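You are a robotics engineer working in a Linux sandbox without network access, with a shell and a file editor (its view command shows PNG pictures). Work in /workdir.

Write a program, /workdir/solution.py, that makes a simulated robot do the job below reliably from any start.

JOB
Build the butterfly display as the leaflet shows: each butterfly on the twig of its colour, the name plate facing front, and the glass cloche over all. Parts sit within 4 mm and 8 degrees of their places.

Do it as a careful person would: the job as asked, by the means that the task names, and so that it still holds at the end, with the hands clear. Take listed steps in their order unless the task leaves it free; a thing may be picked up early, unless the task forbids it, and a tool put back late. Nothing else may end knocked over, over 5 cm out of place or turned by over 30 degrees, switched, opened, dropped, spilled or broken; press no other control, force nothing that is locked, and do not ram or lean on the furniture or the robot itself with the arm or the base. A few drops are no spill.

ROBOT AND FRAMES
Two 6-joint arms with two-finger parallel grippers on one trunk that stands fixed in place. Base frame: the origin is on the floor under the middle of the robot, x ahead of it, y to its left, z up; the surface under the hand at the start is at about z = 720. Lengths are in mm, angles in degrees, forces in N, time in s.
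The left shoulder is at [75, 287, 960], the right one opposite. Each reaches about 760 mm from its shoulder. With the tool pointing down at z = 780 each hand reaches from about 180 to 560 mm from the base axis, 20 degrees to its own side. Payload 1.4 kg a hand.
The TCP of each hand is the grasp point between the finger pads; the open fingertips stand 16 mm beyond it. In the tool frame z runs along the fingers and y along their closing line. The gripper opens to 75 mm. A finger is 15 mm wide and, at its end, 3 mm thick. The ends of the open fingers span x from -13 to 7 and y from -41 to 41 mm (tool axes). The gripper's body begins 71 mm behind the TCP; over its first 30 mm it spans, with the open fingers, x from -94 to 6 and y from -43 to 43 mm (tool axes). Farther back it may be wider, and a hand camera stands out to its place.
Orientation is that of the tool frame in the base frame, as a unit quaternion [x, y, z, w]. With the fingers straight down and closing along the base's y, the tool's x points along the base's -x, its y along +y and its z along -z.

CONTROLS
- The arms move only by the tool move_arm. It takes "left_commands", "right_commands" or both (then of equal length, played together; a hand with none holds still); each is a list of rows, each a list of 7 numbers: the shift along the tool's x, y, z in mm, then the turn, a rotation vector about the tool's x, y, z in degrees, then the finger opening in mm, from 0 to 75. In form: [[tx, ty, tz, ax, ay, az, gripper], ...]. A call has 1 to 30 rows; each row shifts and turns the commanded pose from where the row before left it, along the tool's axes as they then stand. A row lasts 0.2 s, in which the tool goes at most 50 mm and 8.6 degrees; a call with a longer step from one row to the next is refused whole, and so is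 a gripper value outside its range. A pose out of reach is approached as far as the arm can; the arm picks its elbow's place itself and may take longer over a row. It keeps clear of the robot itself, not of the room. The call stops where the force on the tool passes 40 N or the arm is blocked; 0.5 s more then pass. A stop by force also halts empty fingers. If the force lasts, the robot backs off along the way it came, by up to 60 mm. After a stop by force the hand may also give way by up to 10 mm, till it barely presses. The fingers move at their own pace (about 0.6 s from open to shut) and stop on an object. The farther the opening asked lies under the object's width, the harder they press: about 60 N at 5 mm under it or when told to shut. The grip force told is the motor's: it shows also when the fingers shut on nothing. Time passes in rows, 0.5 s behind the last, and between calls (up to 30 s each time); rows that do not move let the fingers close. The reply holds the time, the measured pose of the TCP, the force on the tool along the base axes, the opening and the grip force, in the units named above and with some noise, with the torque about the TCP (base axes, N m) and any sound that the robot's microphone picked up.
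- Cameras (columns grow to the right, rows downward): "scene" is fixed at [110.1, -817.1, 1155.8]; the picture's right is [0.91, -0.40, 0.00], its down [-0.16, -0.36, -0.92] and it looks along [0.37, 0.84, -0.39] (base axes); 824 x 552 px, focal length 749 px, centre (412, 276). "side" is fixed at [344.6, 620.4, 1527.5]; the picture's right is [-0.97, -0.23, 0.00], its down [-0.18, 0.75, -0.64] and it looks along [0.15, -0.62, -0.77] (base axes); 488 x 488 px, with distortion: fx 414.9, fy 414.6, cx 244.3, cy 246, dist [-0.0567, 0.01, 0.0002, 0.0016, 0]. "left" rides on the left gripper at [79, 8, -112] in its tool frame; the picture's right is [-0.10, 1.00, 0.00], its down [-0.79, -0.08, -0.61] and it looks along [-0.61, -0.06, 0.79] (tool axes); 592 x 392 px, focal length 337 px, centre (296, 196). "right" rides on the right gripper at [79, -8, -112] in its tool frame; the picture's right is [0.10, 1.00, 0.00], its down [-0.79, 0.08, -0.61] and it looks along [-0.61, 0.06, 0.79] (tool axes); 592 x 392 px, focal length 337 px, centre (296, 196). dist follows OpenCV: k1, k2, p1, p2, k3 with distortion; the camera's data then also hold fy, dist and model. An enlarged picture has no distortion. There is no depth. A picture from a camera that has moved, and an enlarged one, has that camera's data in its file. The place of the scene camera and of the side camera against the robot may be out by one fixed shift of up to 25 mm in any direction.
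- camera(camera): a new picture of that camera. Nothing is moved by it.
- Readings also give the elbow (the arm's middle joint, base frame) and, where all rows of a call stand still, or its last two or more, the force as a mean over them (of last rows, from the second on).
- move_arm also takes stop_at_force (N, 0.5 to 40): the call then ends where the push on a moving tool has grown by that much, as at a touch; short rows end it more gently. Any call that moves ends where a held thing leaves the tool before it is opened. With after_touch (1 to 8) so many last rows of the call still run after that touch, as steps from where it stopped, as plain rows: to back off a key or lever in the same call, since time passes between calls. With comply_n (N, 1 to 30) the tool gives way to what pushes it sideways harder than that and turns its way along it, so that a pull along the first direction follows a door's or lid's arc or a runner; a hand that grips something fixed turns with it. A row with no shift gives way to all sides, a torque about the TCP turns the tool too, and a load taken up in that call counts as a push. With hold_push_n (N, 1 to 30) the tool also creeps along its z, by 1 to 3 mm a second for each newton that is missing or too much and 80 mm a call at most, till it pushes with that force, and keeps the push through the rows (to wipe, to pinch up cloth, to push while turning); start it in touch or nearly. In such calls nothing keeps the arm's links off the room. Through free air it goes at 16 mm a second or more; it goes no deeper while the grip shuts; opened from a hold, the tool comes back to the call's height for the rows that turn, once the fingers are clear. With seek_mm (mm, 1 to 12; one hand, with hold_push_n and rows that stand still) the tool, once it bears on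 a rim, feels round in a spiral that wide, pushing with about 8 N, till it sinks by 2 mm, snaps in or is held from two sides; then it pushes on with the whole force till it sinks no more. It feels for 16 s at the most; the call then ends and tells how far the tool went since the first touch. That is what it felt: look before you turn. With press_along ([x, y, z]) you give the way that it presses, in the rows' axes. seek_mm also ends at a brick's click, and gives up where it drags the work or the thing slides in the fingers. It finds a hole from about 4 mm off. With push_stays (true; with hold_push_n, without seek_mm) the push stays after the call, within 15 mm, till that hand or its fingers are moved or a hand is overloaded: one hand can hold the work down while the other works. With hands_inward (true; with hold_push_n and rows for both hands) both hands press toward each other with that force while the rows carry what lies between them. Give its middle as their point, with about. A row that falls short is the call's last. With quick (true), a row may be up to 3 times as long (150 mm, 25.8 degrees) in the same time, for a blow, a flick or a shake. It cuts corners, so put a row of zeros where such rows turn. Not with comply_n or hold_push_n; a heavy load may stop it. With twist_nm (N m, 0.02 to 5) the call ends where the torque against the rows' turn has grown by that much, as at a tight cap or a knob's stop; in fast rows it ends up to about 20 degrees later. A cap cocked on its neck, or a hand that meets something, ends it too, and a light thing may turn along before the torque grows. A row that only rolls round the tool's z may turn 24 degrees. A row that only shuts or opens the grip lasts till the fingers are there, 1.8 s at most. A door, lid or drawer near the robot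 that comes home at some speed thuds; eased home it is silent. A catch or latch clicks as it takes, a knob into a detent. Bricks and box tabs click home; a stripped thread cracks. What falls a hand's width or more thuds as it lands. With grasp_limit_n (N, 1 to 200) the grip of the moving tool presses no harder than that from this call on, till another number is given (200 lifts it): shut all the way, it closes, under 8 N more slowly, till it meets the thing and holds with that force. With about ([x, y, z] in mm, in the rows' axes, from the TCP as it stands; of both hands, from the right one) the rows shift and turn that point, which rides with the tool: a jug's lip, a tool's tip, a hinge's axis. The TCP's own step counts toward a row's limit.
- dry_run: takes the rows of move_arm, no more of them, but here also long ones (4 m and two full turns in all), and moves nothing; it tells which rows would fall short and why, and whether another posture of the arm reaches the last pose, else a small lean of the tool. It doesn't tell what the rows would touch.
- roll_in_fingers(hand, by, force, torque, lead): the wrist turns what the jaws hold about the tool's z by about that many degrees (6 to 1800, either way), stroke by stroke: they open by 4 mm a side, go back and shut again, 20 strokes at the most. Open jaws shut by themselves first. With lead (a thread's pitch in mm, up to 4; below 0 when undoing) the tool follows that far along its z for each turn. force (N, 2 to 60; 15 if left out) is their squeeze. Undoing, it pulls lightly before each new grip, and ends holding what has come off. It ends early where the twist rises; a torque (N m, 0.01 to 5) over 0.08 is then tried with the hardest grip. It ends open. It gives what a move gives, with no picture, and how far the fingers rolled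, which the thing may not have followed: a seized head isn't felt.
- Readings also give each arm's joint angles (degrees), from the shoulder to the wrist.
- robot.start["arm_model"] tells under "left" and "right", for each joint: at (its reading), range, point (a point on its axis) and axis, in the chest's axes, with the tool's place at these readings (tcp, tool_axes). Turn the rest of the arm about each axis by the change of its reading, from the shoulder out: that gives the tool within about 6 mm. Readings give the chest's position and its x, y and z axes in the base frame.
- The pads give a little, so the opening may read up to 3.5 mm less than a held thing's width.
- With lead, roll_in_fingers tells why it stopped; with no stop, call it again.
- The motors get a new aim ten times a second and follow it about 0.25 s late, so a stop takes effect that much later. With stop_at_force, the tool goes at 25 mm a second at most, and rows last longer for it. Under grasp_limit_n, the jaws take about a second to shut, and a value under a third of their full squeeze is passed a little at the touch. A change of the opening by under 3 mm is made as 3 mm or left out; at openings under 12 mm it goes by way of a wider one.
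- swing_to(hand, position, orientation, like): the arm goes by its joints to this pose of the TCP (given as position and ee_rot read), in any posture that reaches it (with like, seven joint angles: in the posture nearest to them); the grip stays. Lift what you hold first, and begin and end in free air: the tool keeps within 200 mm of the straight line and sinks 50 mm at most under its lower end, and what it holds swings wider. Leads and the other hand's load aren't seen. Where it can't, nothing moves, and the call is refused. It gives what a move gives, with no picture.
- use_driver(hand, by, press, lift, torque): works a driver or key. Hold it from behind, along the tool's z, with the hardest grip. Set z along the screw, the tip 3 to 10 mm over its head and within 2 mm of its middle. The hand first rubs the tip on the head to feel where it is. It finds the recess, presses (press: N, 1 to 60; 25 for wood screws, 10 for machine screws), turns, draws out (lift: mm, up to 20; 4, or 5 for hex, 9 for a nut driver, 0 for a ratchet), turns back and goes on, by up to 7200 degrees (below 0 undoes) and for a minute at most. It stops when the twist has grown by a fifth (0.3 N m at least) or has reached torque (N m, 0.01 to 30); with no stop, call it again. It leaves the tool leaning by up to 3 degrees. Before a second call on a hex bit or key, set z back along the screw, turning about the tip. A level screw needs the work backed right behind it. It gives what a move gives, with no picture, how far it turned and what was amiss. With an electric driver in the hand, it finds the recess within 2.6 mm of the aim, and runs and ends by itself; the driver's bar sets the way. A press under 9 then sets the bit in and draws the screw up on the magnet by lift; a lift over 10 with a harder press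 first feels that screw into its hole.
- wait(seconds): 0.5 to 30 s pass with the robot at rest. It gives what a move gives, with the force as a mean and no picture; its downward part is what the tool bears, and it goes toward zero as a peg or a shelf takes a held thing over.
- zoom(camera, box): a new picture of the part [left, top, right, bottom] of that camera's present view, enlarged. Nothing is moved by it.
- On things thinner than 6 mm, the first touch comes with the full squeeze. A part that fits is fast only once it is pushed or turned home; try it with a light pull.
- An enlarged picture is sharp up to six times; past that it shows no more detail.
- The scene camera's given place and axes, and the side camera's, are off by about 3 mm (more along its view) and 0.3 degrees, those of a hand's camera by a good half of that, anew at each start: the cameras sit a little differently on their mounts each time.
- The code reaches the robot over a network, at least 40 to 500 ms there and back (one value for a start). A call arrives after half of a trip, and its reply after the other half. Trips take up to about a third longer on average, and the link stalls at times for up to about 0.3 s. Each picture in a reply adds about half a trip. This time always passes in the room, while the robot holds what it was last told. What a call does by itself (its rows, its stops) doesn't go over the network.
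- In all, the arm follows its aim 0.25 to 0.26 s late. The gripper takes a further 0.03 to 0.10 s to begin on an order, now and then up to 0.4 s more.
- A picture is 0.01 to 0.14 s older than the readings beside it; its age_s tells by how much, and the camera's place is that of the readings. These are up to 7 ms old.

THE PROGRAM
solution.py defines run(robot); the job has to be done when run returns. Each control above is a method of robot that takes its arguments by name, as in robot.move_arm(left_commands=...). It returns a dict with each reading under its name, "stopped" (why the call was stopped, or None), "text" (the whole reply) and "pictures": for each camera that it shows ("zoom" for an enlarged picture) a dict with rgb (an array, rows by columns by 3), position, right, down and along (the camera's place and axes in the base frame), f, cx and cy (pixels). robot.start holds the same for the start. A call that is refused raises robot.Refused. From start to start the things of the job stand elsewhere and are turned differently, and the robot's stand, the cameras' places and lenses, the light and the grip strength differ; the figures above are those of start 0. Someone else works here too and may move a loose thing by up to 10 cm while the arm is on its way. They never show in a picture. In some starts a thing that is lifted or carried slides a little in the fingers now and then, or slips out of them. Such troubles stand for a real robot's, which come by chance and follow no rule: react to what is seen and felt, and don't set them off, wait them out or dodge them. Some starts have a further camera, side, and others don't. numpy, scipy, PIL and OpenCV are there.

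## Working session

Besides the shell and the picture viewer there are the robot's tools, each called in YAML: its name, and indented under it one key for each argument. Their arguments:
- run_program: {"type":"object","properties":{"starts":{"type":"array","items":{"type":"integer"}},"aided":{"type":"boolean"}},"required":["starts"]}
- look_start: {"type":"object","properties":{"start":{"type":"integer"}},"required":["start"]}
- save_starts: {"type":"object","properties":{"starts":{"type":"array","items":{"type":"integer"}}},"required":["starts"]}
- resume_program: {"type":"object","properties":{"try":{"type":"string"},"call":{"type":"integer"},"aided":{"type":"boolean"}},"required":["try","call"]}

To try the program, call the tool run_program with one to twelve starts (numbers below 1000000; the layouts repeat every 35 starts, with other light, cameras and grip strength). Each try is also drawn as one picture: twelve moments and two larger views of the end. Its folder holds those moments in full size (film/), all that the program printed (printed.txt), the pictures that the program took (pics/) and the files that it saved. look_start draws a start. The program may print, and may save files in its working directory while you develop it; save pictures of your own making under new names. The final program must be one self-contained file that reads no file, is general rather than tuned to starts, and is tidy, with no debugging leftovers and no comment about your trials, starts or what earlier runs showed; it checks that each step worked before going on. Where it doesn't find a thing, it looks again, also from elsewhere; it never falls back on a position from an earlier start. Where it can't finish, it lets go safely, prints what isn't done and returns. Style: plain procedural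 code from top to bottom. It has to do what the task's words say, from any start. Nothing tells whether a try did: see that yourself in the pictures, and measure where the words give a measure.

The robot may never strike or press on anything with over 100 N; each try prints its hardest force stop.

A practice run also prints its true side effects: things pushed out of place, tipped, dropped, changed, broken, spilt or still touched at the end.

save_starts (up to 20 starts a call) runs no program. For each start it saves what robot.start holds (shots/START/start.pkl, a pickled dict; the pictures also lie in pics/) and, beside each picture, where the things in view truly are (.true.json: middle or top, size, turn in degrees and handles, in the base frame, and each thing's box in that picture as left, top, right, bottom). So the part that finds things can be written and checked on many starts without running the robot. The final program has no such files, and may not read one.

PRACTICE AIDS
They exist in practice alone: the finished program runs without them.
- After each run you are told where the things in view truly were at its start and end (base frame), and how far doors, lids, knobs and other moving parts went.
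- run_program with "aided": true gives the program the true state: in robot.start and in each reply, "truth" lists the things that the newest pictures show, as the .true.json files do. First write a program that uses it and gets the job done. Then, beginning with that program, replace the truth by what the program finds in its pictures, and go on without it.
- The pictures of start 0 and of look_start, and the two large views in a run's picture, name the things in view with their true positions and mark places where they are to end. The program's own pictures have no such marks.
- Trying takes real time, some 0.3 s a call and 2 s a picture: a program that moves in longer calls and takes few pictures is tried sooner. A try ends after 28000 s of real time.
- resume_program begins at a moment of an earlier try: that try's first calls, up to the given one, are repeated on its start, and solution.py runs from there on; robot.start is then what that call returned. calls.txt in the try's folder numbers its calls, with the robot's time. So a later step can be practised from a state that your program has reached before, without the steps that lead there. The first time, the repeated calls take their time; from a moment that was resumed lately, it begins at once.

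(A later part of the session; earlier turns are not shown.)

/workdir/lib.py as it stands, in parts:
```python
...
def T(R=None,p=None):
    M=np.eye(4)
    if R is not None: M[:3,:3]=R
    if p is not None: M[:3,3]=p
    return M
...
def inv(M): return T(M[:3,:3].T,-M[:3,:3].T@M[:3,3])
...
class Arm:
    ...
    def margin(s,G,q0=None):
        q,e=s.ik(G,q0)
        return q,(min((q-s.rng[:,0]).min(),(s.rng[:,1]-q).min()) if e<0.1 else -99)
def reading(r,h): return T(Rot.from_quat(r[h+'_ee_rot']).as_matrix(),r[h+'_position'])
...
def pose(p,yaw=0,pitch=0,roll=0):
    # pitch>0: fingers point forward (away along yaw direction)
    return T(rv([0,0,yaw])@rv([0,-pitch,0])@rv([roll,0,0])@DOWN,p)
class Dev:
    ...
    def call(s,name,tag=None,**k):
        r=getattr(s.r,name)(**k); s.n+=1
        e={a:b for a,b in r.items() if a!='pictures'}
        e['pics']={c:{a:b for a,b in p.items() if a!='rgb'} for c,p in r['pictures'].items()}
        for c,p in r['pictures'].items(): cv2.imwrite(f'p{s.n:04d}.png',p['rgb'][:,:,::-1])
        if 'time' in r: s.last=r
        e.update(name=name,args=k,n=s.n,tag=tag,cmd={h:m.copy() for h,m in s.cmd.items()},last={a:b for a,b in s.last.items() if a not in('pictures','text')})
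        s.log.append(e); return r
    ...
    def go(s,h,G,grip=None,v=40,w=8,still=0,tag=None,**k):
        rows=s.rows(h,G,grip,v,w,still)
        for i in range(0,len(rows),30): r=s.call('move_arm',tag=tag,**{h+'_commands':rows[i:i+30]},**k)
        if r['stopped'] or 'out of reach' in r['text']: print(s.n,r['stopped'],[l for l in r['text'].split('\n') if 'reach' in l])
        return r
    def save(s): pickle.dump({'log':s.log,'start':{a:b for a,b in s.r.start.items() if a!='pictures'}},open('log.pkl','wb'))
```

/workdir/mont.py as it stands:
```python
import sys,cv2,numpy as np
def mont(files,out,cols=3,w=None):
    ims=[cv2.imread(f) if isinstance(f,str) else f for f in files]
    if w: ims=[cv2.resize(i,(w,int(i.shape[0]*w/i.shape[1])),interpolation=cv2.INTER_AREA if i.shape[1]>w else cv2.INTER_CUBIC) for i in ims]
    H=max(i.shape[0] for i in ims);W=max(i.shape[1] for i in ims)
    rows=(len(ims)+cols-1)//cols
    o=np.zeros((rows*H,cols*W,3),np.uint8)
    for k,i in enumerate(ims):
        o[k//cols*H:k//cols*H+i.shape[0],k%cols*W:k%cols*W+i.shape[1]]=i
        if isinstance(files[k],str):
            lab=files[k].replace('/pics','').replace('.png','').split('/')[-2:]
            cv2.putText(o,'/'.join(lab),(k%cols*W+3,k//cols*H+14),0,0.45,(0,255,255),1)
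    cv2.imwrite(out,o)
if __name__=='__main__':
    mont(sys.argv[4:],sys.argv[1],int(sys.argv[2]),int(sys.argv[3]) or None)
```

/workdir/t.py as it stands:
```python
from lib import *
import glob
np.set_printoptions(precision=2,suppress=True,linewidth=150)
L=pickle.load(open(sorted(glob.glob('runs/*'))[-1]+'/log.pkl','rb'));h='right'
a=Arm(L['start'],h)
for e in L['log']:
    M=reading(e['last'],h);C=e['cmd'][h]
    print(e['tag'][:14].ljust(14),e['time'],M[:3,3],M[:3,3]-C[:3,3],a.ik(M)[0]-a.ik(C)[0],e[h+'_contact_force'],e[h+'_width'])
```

```bash
cd /workdir; python3 t.py
```

```text
arrive         1.5 [ 420.8 -200.   899.6] [ 0.8  0.  -0.4] [-0.02  0.16 -0.08 -0.11  0.04  0.02] [5.3, 1.2, 0.2] 75.1
wait           2.8 [ 420.8 -200.   899.3] [ 0.8  0.  -0.7] [-0.02  0.18 -0.04 -0.18  0.04  0.02] [1.1, 0.9, 0.5] 75.1
wait           4.0 [ 420.8 -200.   899.3] [ 0.8  0.  -0.7] [-0.02  0.18 -0.04 -0.18  0.04  0.02] [2.0, 0.7, -0.1] 75.1
wait           5.3 [ 420.8 -200.   899.3] [ 0.8  0.  -0.7] [-0.02  0.18 -0.04 -0.18  0.04  0.02] [2.2, 0.9, -0.5] 75.1
still          6.7 [ 420.8 -200.   899.3] [ 0.8  0.  -0.7] [-0.02  0.18 -0.04 -0.18  0.04  0.02] [1.7, 0.2, 0.0] 75.1
still          8.7 [ 420.8 -200.   899.3] [ 0.8  0.  -0.7] [-0.02  0.18 -0.04 -0.18  0.04  0.02] [1.5, 0.6, 0.6] 75.1
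step01         9.6 [ 420.8 -200.   899.3] [ 0.2  0.  -0.7] [ 0.01  0.06  0.11 -0.21  0.05  0.05] [1.5, 1.0, 0.4] 75.1
step01         10.6 [ 420.7 -200.7  899. ] [-0.5 -0.7 -1. ] [-0.07 -0.1   0.37 -0.32  0.01 -0.03] [-0.1, 0.1, -0.4] 75.1
step01         11.6 [ 420.6 -200.3  899. ] [-1.2 -0.3 -1. ] [ 0.02 -0.22  0.52 -0.34  0.05  0.06] [-0.3, -0.2, -0.5] 75.1
step01         12.6 [ 422.2 -200.   900.2] [-0.2  0.   0.2] [ 0.03 -0.17  0.2  -0.18  0.07  0.07] [-0.7, -0.3, 0.1] 75.1
step01         13.6 [ 422.7 -199.5  900.4] [-0.3  0.5  0.4] [ 0.12 -0.18  0.16 -0.14  0.11  0.14] [-2.1, -0.2, 0.4] 75.1
step01         14.6 [ 422.7 -199.6  900.1] [-0.9  0.4  0.1] [ 0.13 -0.28  0.36 -0.23  0.11  0.15] [-1.1, -1.1, -0.8] 75.1
step01         15.6 [ 424.  -199.9  900.7] [-0.2  0.1  0.7] [ 0.06 -0.31  0.29 -0.27  0.1   0.07] [-1.8, -0.3, -0.6] 75.1
step01         16.6 [ 424.  -199.9  900.7] [-0.8  0.1  0.7] [ 0.08 -0.43  0.44 -0.3   0.11  0.09] [-1.5, 1.0, 0.1] 75.1
step0-1        17.5 [ 423.8 -199.6  900.8] [-0.4  0.4  0.8] [ 0.11 -0.34  0.3  -0.25  0.12  0.12] [-1.4, -0.1, -0.3] 75.1
step0-1        18.5 [ 423.3 -198.7  900.6] [-0.3  1.3  0.6] [ 0.25 -0.25  0.24 -0.28  0.18  0.25] [1.8, -0.5, -0.4] 75.1
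step0-1        19.5 [ 423.6 -199.5  900.7] [0.6 0.5 0.7] [ 0.09 -0.13  0.06 -0.22  0.11  0.1 ] [0.4, -0.3, 0.3] 75.1
step0-1        20.5 [ 422.9 -199.7  899.6] [ 0.5  0.3 -0.4] [-0.01  0.01  0.12 -0.3  -0.05  0.06] [1.2, 1.0, -0.3] 75.1
step0-1        21.5 [ 422.9 -199.7  899.6] [ 1.1  0.3 -0.4] [-0.03  0.13 -0.03 -0.28 -0.06  0.03] [1.1, -0.5, 0.1] 75.1
step0-1        22.4 [ 421.8 -199.7  898.8] [ 0.6  0.3 -1.2] [ 0.04  0.19  0.07 -0.3   0.06  0.08] [2.5, 0.7, 0.2] 75.1
step0-1        23.4 [ 420.8 -200.2  898.8] [ 0.2 -0.2 -1.2] [-0.02  0.08  0.2  -0.32  0.03  0.02] [1.2, -0.2, 0.1] 75.1
step0-1        24.4 [ 419.8 -199.4  899.8] [-0.2  0.6 -0.2] [ 0.12 -0.02  0.09 -0.11  0.1   0.15] [-0.1, -1.0, 0.9] 75.1
step11         25.4 [ 420.  -199.9  899.9] [ 0.  -0.5 -0.1] [-0.06 -0.05  0.1  -0.09  0.02 -0.02] [2.0, -0.3, 0.0] 75.1
step11         26.4 [ 419.9 -199.5  899.8] [-0.1 -0.7 -0.2] [-0.15 -0.09  0.17 -0.14 -0.15 -0.18] [-0.5, -0.6, -1.1] 75.1
step11         27.3 [ 419.5 -198.9  900.1] [-0.5 -0.7  0.1] [-0.13 -0.19  0.22 -0.09 -0.12 -0.05] [1.3, 0.2, -1.9] 75.1
step11         28.3 [ 419.8 -198.9  899.8] [-0.2 -1.3 -0.2] [-0.24 -0.14  0.24 -0.15 -0.17 -0.15] [0.4, 0.3, 0.1] 75.1
step11         29.3 [ 419.6 -197.5  900. ] [-0.4 -0.5  0. ] [-0.1  -0.15  0.2  -0.11 -0.11 -0.03] [-1.4, -0.7, 0.2] 75.1
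step11         30.3 [ 419.2 -196.1  899.9] [-0.8  0.3 -0.1] [ 0.05 -0.18  0.26 -0.14 -0.05  0.11] [1.4, 0.7, 0.2] 75.1
step11         31.2 [ 419.2 -196.2  899.9] [-0.8 -0.4 -0.1] [-0.07 -0.22  0.31 -0.15 -0.09  0.  ] [0.5, -0.1, 0.3] 75.1
step11         32.2 [ 419.2 -195.9  899.9] [-0.8 -0.7 -0.1] [-0.11 -0.24  0.33 -0.15 -0.14 -0.15] [0.8, -1.3, -0.5] 75.1
step1-1        33.2 [ 419.9 -196.5  900. ] [-0.1 -0.7  0. ] [-0.13 -0.28  0.42 -0.42 -0.06  0.05] [2.0, 1.2, 1.2] 75.1
step1-1        34.2 [ 420.  -196.7  900. ] [ 0.  -0.3  0. ] [-0.07 -0.23  0.36 -0.41 -0.06 -0.01] [-0.1, -0.3, 1.0] 75.1
step1-1        35.2 [ 419.8 -196.5  900.1] [-0.2  0.5  0.1] [ 0.06 -0.15  0.2  -0.22 -0.02  0.11] [-0.7, -0.2, -0.4] 75.1
step1-1        36.1 [ 419.8 -196.5  900. ] [-0.2  1.1  0. ] [ 0.15 -0.11  0.18 -0.24  0.02  0.2 ] [0.0, -0.9, -0.7] 75.1
step1-1        37.1 [ 419.8 -196.5  900. ] [-0.2  1.7  0. ] [ 0.25 -0.07  0.13 -0.23  0.06  0.29] [-0.1, -0.2, 0.0] 75.1
step1-1        38.1 [ 420.1 -197.5  900. ] [0.1 1.3 0. ] [ 0.17 -0.04  0.09 -0.22  0.02  0.22] [-0.8, 0.6, 0.4] 75.1
step1-1        39.1 [ 420.1 -197.4  900. ] [0.1 2.  0. ] [ 0.28  0.    0.04 -0.21  0.07  0.32] [-0.7, -0.3, -0.2] 75.1
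step1-1        40.1 [ 420.2 -197.9  900. ] [0.2 2.1 0. ] [ 0.3   0.03  0.01 -0.2   0.08  0.33] [-0.2, -0.1, -0.6] 75.1
step21         41.0 [ 420.2 -197.9  900. ] [ 0.2  2.1 -0.6] [ 0.35  0.08  0.08 -0.32  0.21  0.36] [-1.2, 0.1, -0.5] 75.1
step21         42.0 [ 419.7 -198.4  899.9] [-0.3  1.6 -1.3] [ 0.29  0.09  0.21 -0.34  0.17  0.3 ] [-0.8, 0.4, -0.8] 75.1
step21         43.0 [ 419.7 -198.4  899.9] [-0.3  1.6 -1.9] [ 0.29  0.13  0.3  -0.48  0.17  0.3 ] [-0.6, 0.4, 0.2] 75.1
step21         44.0 [ 419.2 -199.3  899.8] [-0.8  0.7 -2.6] [ 0.16  0.12  0.46 -0.51  0.1   0.19] [-0.4, 1.5, -0.5] 75.1
step21         45.0 [ 419.2 -199.3  899.8] [-0.8  0.7 -3.2] [ 0.16  0.16  0.56 -0.64  0.1   0.19] [0.0, 0.3, -1.3] 75.1
step21         46.0 [ 420.  -199.9  901.2] [ 0.   0.1 -2.4] [ 0.02  0.22  0.28 -0.44  0.06  0.18] [-4.2, -1.2, -1.6] 75.1
step21         47.0 [ 420.  -199.8  901.3] [ 0.   0.2 -2.9] [ 0.04  0.26  0.36 -0.55  0.07  0.19] [-0.3, 0.3, -1.3] 75.1
step21         47.9 [ 419.8 -199.8  901.7] [-0.2  0.2 -3.1] [ 0.05  0.24  0.44 -0.61  0.07  0.2 ] [0.1, 0.0, -0.7] 75.1
step2-1        48.9 [ 419.8 -199.8  901.6] [-0.2  0.2 -2.6] [ 0.05  0.2   0.36 -0.49  0.07  0.2 ] [0.4, 0.0, -1.1] 75.1
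step2-1        49.9 [ 419.8 -199.8  901.6] [-0.2  0.2 -2. ] [ 0.05  0.16  0.27 -0.36  0.07  0.2 ] [0.2, 0.5, -0.5] 75.1
step2-1        50.9 [ 419.8 -199.8  901.6] [-0.2  0.2 -1.4] [ 0.05  0.12  0.17 -0.23  0.07  0.2 ] [0.4, 0.6, -0.1] 75.1
step2-1        51.8 [ 420.2 -199.7  901.7] [ 0.2  0.3 -0.7] [ 0.05  0.07  0.09 -0.21  0.09  0.2 ] [0.3, 0.1, -0.1] 75.1
step2-1        52.8 [ 420.2 -199.7  901.7] [ 0.2  0.3 -0.1] [ 0.05  0.03  0.   -0.07  0.09  0.2 ] [-0.1, -0.6, -0.2] 75.1
step2-1        53.8 [ 420.5 -200.   901.1] [ 0.5  0.  -0.1] [ 0.   -0.01  0.08 -0.22  0.06  0.04] [0.4, 0.7, 1.1] 75.1
step2-1        54.8 [ 419.7 -199.2  900.3] [-0.3  0.8 -0.3] [ 0.22 -0.01  0.1  -0.11  0.25  0.21] [2.1, 0.6, 1.4] 75.1
step2-1        55.8 [ 420.3 -200.   900.3] [0.3 0.  0.3] [ 0.07 -0.07  0.05 -0.12  0.22  0.18] [-0.9, 0.5, 0.5] 75.1
big[20, 0, 0]  57.0 [ 439.5 -200.1  899.6] [-0.5 -0.1 -0.4] [ 0.04 -0.39  0.71 -0.72  0.13  0.16] [-2.3, -0.7, -0.9] 75.1
wait           59.8 [ 439.5 -200.   899.7] [-0.5  0.  -0.3] [ 0.05 -0.39  0.69 -0.7   0.13  0.18] [-2.6, 0.5, -0.8] 75.1
big[-20, 0, 0] 61.0 [ 421.3 -201.1  897.9] [ 1.3 -1.1 -2.1] [-0.23  0.4  -0.01 -0.33 -0.07 -0.16] [3.3, 0.7, 0.1] 75.1
wait           63.8 [ 421.2 -200.9  897.8] [ 1.2 -0.9 -2.2] [-0.19  0.4   0.02 -0.35 -0.05 -0.13] [1.6, -0.1, 0.1] 75.1
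big[0, 20, 0]  64.9 [ 420.6 -180.2  899.3] [ 0.6 -0.2 -0.7] [-0.13 -0.1   0.37 -0.6  -0.21 -0.17] [-2.6, -2.4, 0.2] 75.1
wait           67.7 [ 420.6 -180.2  899.4] [ 0.6 -0.2 -0.6] [-0.13 -0.11  0.36 -0.58 -0.21 -0.17] [-0.7, -0.7, -0.3] 75.1
big[0, -20, 0] 68.9 [ 421.6 -199.8  899. ] [ 1.6  0.2 -1. ] [ 0.04  0.29 -0.08 -0.35  0.21  0.16] [2.0, 1.2, 0.6] 75.1
wait           71.7 [ 421.6 -199.7  898.9] [ 1.6  0.3 -1.1] [ 0.06  0.31 -0.07 -0.37  0.22  0.17] [0.6, 1.0, 0.2] 75.1
big[0, 0, 20]  72.8 [ 420.8 -199.7  917.9] [ 0.8  0.3 -2.1] [ 0.08  0.36  0.04 -0.32  0.2   0.2 ] [1.0, -0.5, -1.3] 75.1
wait           75.6 [ 420.3 -200.   918.7] [ 0.3  0.  -1.3] [ 0.05  0.2   0.05 -0.16  0.19  0.18] [0.2, 0.5, -1.3] 75.1
big[0, 0, -20] 76.8 [ 421.6 -199.3  903.3] [1.6 0.7 3.3] [ 0.08 -0.19 -0.46  0.24  0.15  0.2 ] [0.1, -1.1, 1.4] 75.1
wait           79.5 [ 421.5 -199.3  903.4] [1.5 0.7 3.4] [ 0.08 -0.21 -0.45  0.26  0.15  0.2 ] [0.9, -0.4, 0.2] 75.1
st3            81.1 [ 421.6 -200.1  901.5] [-0.4 -0.1  1.5] [ 0.08 -0.3   0.04  0.12  0.23  0.2 ] [-0.7, -0.1, 0.5] 75.1
st3            82.9 [ 422.5 -199.7  900.5] [-1.5  0.3  0.5] [ 0.18 -0.34  0.31  0.    0.26  0.29] [-1.2, -0.6, 1.2] 75.1
st3            84.4 [ 425.2 -199.9  901. ] [-0.8  0.1  1. ] [ 0.13 -0.33  0.21 -0.02  0.25  0.24] [-1.5, 0.1, 0.1] 75.1
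st3            86.0 [ 426.8 -200.4  899.8] [-1.2 -0.4 -0.2] [ 0.06 -0.27  0.39 -0.15  0.2   0.18] [-2.3, -0.3, 0.9] 75.1
grip           87.2 [ 427.1 -200.2  900.1] [-0.9 -0.2  0.1] [ 0.09 -0.3   0.38 -0.22  0.16 -0.13] [-1.2, -0.4, 0.0] 59.9
grip           88.4 [ 427.1 -200.3  900.1] [-0.9 -0.3  0.1] [ 0.08 -0.32  0.42 -0.25  0.15 -0.16] [-1.2, -0.8, 0.2] 40.0
grip           89.6 [ 427.1 -200.4  900.1] [-0.9 -0.4  0.1] [ 0.06 -0.33  0.43 -0.26  0.14 -0.17] [-1.7, -0.5, -0.6] 20.0
grip           90.8 [ 427.1 -200.4  900.1] [-0.9 -0.4  0.1] [ 0.06 -0.33  0.43 -0.26  0.14 -0.17] [-1.0, 0.3, -0.5] 10.1
grip           92.0 [ 427.1 -200.4  900.1] [-0.9 -0.4  0.1] [ 0.06 -0.33  0.43 -0.26  0.14 -0.17] [-0.9, -0.3, 0.2] 5.9
grip           93.1 [ 427.1 -200.4  900.1] [-0.9 -0.4  0.1] [ 0.06 -0.33  0.43 -0.26  0.14 -0.17] [-1.3, -0.9, -0.1] 0.0
grip           94.5 [ 427.1 -200.4  900.1] [-0.9 -0.4  0.1] [ 0.06 -0.33  0.43 -0.26  0.14 -0.17] [-1.6, -0.1, 0.1] 74.5
```

```bash
cd /workdir
cat >> lib.py <<'E'
def camT(p): return T(np.array([p['right'],p['down'],p['along']]).T,p['position'])
def _look(s,h,target,dist,az,pitch,row=110,roll=0):
    C=inv(reading(s.r.start,h))@camT(s.r.start['pictures'][h])
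    G=pose([0,0,0],az,pitch,roll); K=G@C
    ray=K[:3,:3]@np.array([0,(row-196)/337,1]); ray/=np.linalg.norm(ray)
    G[:3,3]=np.array(target)-ray*dist-K[:3,3]
    return G
def _shot(s,h,pt=None,z=4,tag=None):
    if pt is None: return s.call('camera',camera=h,tag=tag)
    if h in('left','right'):
        K=reading(s.last,h)@inv(reading(s.r.start,h))@camT(s.r.start['pictures'][h])
    else: K=camT(s.r.start['pictures'][h])
    p=s.r.start['pictures'][h]; H,W=p['rgb'].shape[:2]
    v=inv(K)@np.r_[pt,1]; u=np.array([p['cx'],p['cy']])+p['f']*v[:2]/v[2]
    hw=np.array([W,H])/z/2; u=np.clip(u,hw,np.array([W,H])-hw)
    return s.call('zoom',camera=h,box=[float(x) for x in (*(u-hw),*(u+hw))],tag=tag)
Dev.look=_look; Dev.shot=_shot
E
cat > plan.py <<'E'
from lib import *
def calposes(d,h,base,n,seed):
    rng=np.random.default_rng(seed); out=[]; sg=1 if h=='left' else -1
    az0=np.degrees(np.arctan2(base[1]-300*sg,base[0]-60))
    while len(out)<n:
        G=d.look(h,base,rng.uniform(200,380),az0+rng.uniform(-60,60),rng.uniform(-15,45),rng.uniform(70,150),rng.uniform(-20,20))
        q,m=d.arm[h].margin(G,[0,30,90,40,90,0]); p=G[:3,3]
        if m<6 or p[2]<850 or p[0]>base[0]+20 or p[0]<260: continue
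        if h=='left' and p[1]>base[1]+170: continue
        if h=='right' and p[1]>base[1]+80: continue
        out.append((q,G))
    seq=[out.pop(0)]
    while out:
        i=np.argmin([np.abs(q-seq[-1][0]).max() for q,G in out]); seq.append(out.pop(i))
    return [G for q,G in seq]
E
cat > solution.py <<'E'
import sys; sys.path.insert(0,'/workdir')
from lib import *
from plan import *
def run(robot):
    d=Dev(robot)
    B=[t for t in robot.start['truth'] if 'base' in t['name']][0]['centre']; B=[B[0],B[1],765]
    d.go('left',pose([260,400,1000],0,10))
    for h in ('right','left'):
        for G in calposes(d,h,B,22,1):
            d.go(h,G,still=1); d.shot(h,tag='cal'+h); d.shot(h,B,2.0,tag='calz'+h)
        if h=='right': d.go(h,pose([300,-400,980],0,10))
    d.save()
E
```

```text
(no output)
```

run_program:
  starts: [0]
  aided: true

```text
start 0: the program ran to its end; ended at 118 s after 134 calls; force stops 0; side effects: none; picture: runs/006_start0/film.png
truly, at the start (base frame, mm): round cloche base middle [496.0, -50.0, 747.0], turned -90.0 degrees; lower branch middle [428.0, 141.0, 765.0], turned -90.0 degrees; blue butterfly middle [474.0, -310.0, 763.0], turned -90.0 degrees; orange butterfly middle [549.0, -340.0, 763.0], turned -90.0 degrees; white butterfly middle [399.0, -354.0, 763.0], turned -90.0 degrees; green butterfly middle [550.0, -190.0, 763.0], turned -90.0 degrees; upper branch middle [336.0, 126.0, 764.0], turned -72.0 degrees; yellow butterfly middle [399.0, -429.0, 763.0], turned -90.0 degrees; red butterfly middle [550.0, -265.0, 763.0], turned -90.0 degrees; pink butterfly middle [399.0, -279.0, 763.0], turned -90.0 degrees; teal butterfly middle [474.0, -385.0, 763.0], turned -90.0 degrees; purple butterfly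 middle [475.0, -235.0, 763.0], turned -90.0 degrees; snail shell middle [435.0, 267.0, 744.0], turned -57.0 degrees; toadstool middle [363.0, 394.0, 750.0], turned -180.0 degrees; fir cone middle [348.0, 285.0, 751.0], turned 143.0 degrees; butterfly name plate middle [356.0, -49.0, 748.0], turned -90.0 degrees
truly, at the end (base frame, mm): round cloche base middle [496.0, -50.0, 747.0], turned -90.0 degrees; lower branch middle [428.0, 141.0, 765.0], turned -90.0 degrees; blue butterfly middle [474.0, -310.0, 763.0], turned -90.0 degrees; orange butterfly middle [549.0, -340.0, 763.0], turned -90.0 degrees; white butterfly middle [399.0, -354.0, 763.0], turned -90.0 degrees; green butterfly middle [550.0, -190.0, 763.0], turned -90.0 degrees; upper branch middle [336.0, 126.0, 764.0], turned -72.0 degrees; yellow butterfly middle [399.0, -429.0, 763.0], turned -90.0 degrees; red butterfly middle [550.0, -265.0, 763.0], turned -90.0 degrees; pink butterfly middle [399.0, -279.0, 763.0], turned -90.0 degrees; teal butterfly middle [474.0, -385.0, 763.0], turned -90.0 degrees; purple butterfly middle [475.0, -235.0, 763.0], turned -90.0 degrees; snail shell middle [435.0, 267.0, 744.0], turned -57.0 degrees; toadstool middle [363.0, 394.0, 750.0], turned -180.0 degrees; fir cone middle [348.0, 285.0, 751.0], turned 143.0 degrees; butterfly name plate middle [356.0, -49.0, 748.0], turned -90.0 degrees
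```

```bash
cd /workdir; d=$(ls -d runs/* | tail -1); echo $d; python3 mont.py v/a.png 4 444 $(ls $d/p0*.png | head -16)
```

```text
runs/006_start0
```

View /workdir/v/a.png

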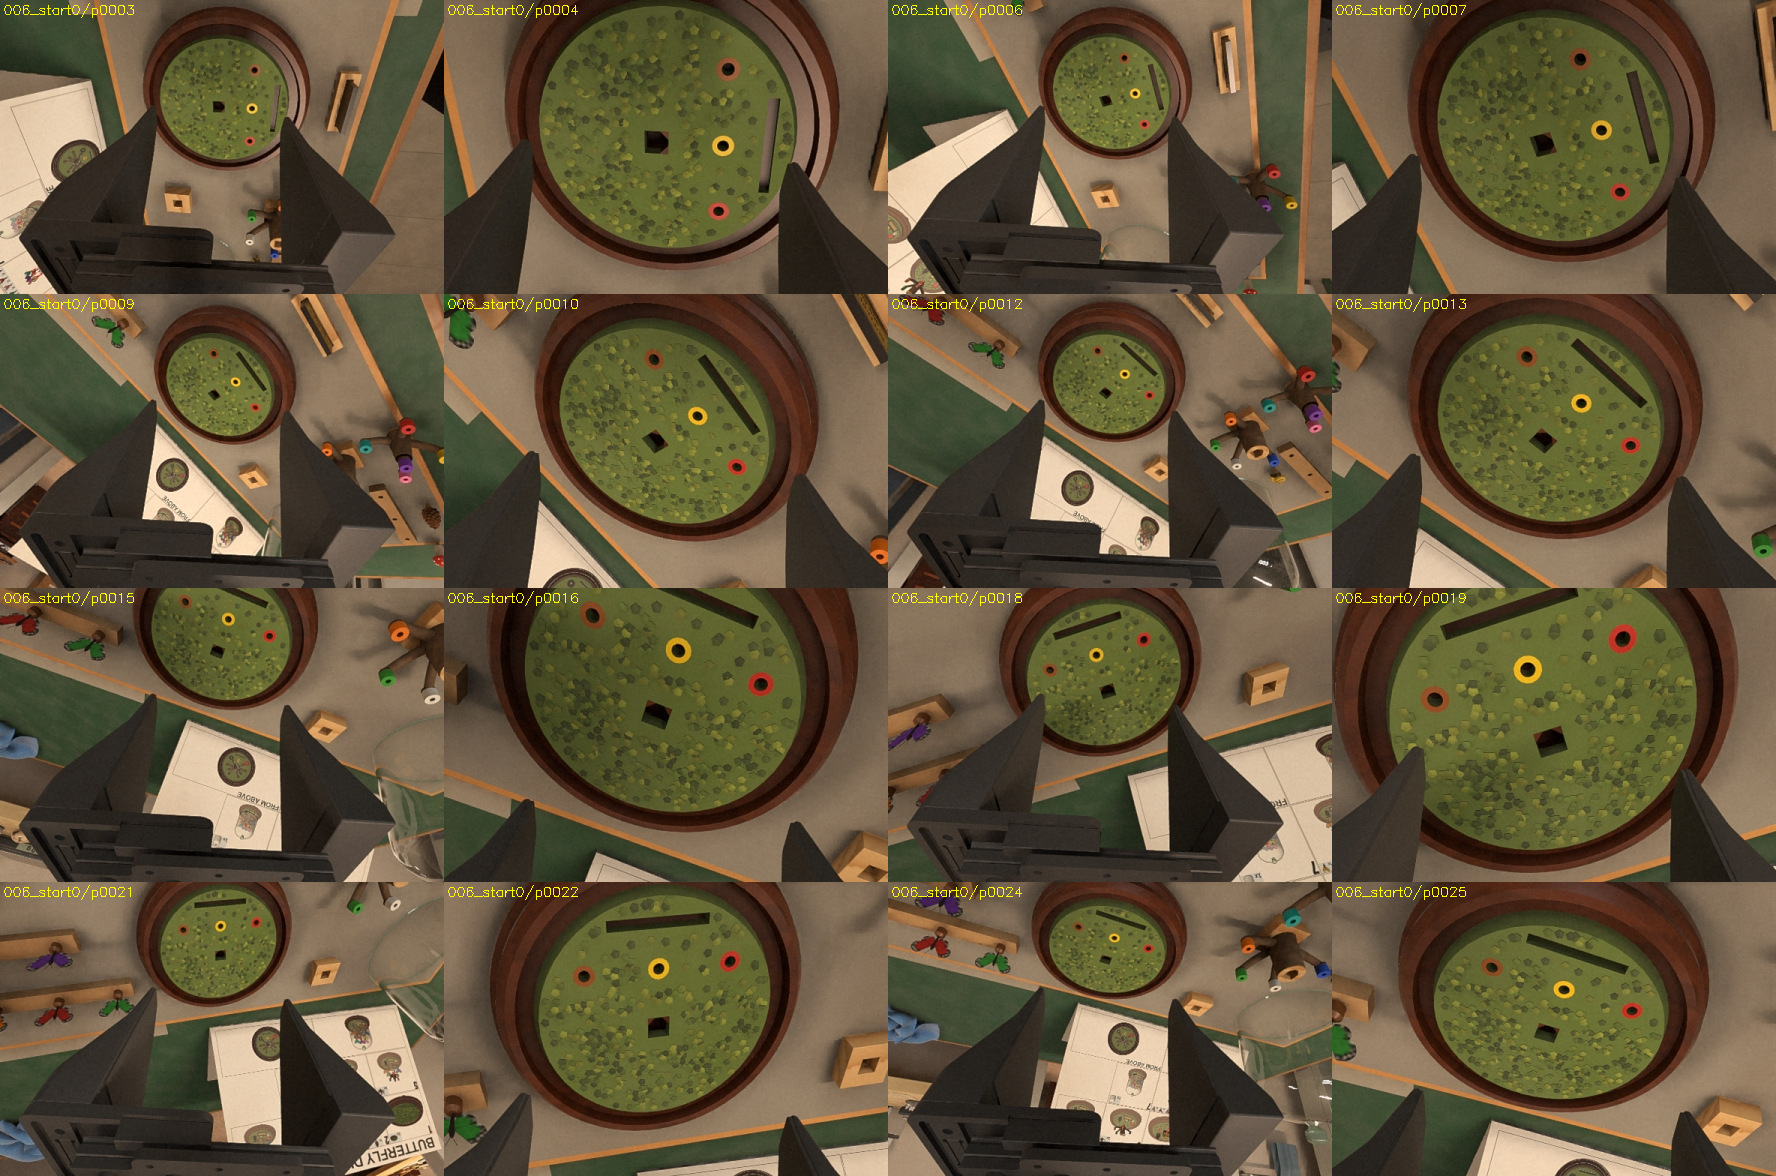

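```bash
cd /workdir; cat >> lib.py <<'E'
def load(run):
    import glob
    run=glob.glob(f'/workdir/runs/{run:03d}_*')[0] if isinstance(run,int) else run
    L=pickle.load(open(run+'/log.pkl','rb')); P=[]
    for e in L['log']:
        for c,p in e['pics'].items():
            q=dict(p); q.update(file=f"{run}/p{e['n']:04d}.png",tag=e['tag'],cam=e['args']['camera'],last=e['last'],n=e['n'],cmd=e['cmd']); q['T']=camT(p); P.append(q)
    return L,P
def img(p):
    if 'rgb' not in p: p['rgb']=cv2.imread(p['file'])[:,:,::-1].copy()
    return p['rgb']
def proj(p,X,K=None):
    K=p['T'] if K is None else K
    v=(np.asarray(X,float)-K[:3,3])@K[:3,:3]
    return v[...,:2]/v[...,2:]*p['f']+[p['cx']-.5,p['cy']-.5]
def ortho(p,M,half,res,K=None):
    g=np.arange(-half,half,res)+res/2
    Y,X=np.meshgrid(-g,-g)
    u=proj(p,np.stack([X,Y,0*X],-1)@M[:3,:3].T+M[:3,3],K).astype('f4')
    return cv2.remap(img(p),u[...,0],u[...,1],cv2.INTER_CUBIC)
np.set_printoptions(precision=2,suppress=True,linewidth=170)
E
cat > sfm.py <<'E'
from lib import *
from scipy.optimize import least_squares
from scipy.sparse import lil_matrix
def moss(p):
    hsv=cv2.cvtColor(img(p),cv2.COLOR_RGB2HSV)
    m=((hsv[...,0]>28)&(hsv[...,0]<47)&(hsv[...,1]>90)).astype('u1')
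    m=cv2.morphologyEx(m,cv2.MORPH_OPEN,np.ones((5,5),'u1'))
    c=max(cv2.findContours(m,0,1)[0],key=cv2.contourArea); m*=0; cv2.fillPoly(m,[cv2.convexHull(c)],1); return m
L,P=load(6); P=[p for p in P if 'calz' in p['tag']]
B=T(None,[496,-50,765])
sift=cv2.SIFT_create(contrastThreshold=0.01)
res=.25;half=130
g2=lambda u:np.c_[half-(u[:,1]+.5)*res,half-(u[:,0]+.5)*res,0*u[:,0]]
for p in P:
    o=ortho(p,B,half,res); q=dict(p,rgb=moss(p)); m=ortho(q,B,half,res)
    k,p['des']=sift.detectAndCompute(cv2.cvtColor(o,cv2.COLOR_RGB2GRAY),m); p['X']=g2(np.array([a.pt for a in k])); p['u']=proj(p,p['X']+B[:3,3])
ref=P[1]; bf=cv2.BFMatcher(); obs=[]
for i,p in enumerate(P):
    m=[a for a,b in bf.knnMatch(p['des'],ref['des'],k=2) if a.distance<.8*b.distance]
    a=np.array([x.queryIdx for x in m]);b=np.array([x.trainIdx for x in m])
    H,ok=cv2.findHomography(p['X'][a,:2],ref['X'][b,:2],cv2.RANSAC,.6); ok=ok.ravel()>0
    obs+= [(i,j,*p['u'][k]) for k,j in zip(a[ok],b[ok])]
    Km=np.array([[p['f'],0,p['cx']-.5],[0,p['f'],p['cy']-.5],[0,0,1]])
    _,r,t=cv2.solvePnP(ref['X'][b[ok]],p['u'][a[ok]],Km,None,flags=cv2.SOLVEPNP_IPPE); p['r']=np.r_[r.ravel(),t.ravel()]
obs=np.array(obs); cnt=np.bincount(obs[:,1].astype(int)); obs=obs[cnt[obs[:,1].astype(int)]>=8]
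ids,jj=np.unique(obs[:,1].astype(int),return_inverse=True); ii=obs[:,0].astype(int); print(len(obs),len(ids),np.bincount(ii))
X0=ref['X'][ids]; n=len(P); F=np.array([[p['f'],p['cx']-.5,p['cy']-.5] for p in P])
def f(x):
    c=x[:6*n].reshape(-1,6);X=x[6*n:].reshape(-1,3)
    v=Rot.from_rotvec(c[ii,:3]).apply(X[jj])+c[ii,3:]
    return np.r_[(v[:,:2]/v[:,2:]*F[ii,:1]+F[ii,1:]-obs[:,2:]).ravel(),((X-X0)*[.003,.003,.3]).ravel()]
x=np.r_[np.array([p['r'] for p in P]).ravel(),X0.ravel()]
def gn(f,x,S,it=12):
    from scipy.optimize._numdiff import approx_derivative,group_columns
    import scipy.sparse as sp, scipy.sparse.linalg as sl
    g=group_columns(S)
    for k in range(it):
        r=f(x);Jm=approx_derivative(f,x,sparsity=(S,g),method='2-point');w=1/(1+(r/.5)**2)
        A=(Jm.T@sp.diags(w)@Jm).toarray(); x=x-np.linalg.solve(A+1e-9*np.eye(len(x)),Jm.T@(w*r))
    return x
S=lil_matrix((2*len(obs)+X0.size,len(x)))
for k in range(len(obs)): S[2*k:2*k+2,6*ii[k]:6*ii[k]+6]=1; S[2*k:2*k+2,6*n+3*jj[k]:6*n+3*jj[k]+3]=1
for k in range(X0.size): S[2*len(obs)+k,6*n+k]=1
x=gn(f,x,S.tocsr()); print('med',np.median(np.abs(f(x)[:2*len(obs)])), x[6*n:].reshape(-1,3)[:,2].std())
for i,p in enumerate(P): p['K']=inv(T(Rot.from_rotvec(x[6*i:6*i+3]).as_matrix(),x[6*i+3:6*i+6]))
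O=np.median([ortho(p,np.eye(4),110,.2,p['K']) for p in P],0).astype('u1'); cv2.imwrite('v/a.png',O[:,:,::-1])
pickle.dump({p['n']:p['K'] for p in P},open('sfm6.pkl','wb'))
E
time python3 sfm.py
```

```text
2889 208 [118 208 133 140 114 124 140  99 100  89  66  61  76 109  54  34  31  23 101 139  84  71  61  60  66  16   8  16  14   2  22  40  39  31  13  22  31  21  74  55  54  43
   4  83]
med 0.1336926058975223 0.2122457968534673
real	0m18.496s
user	0m25.013s
sys	0m1.554s
```

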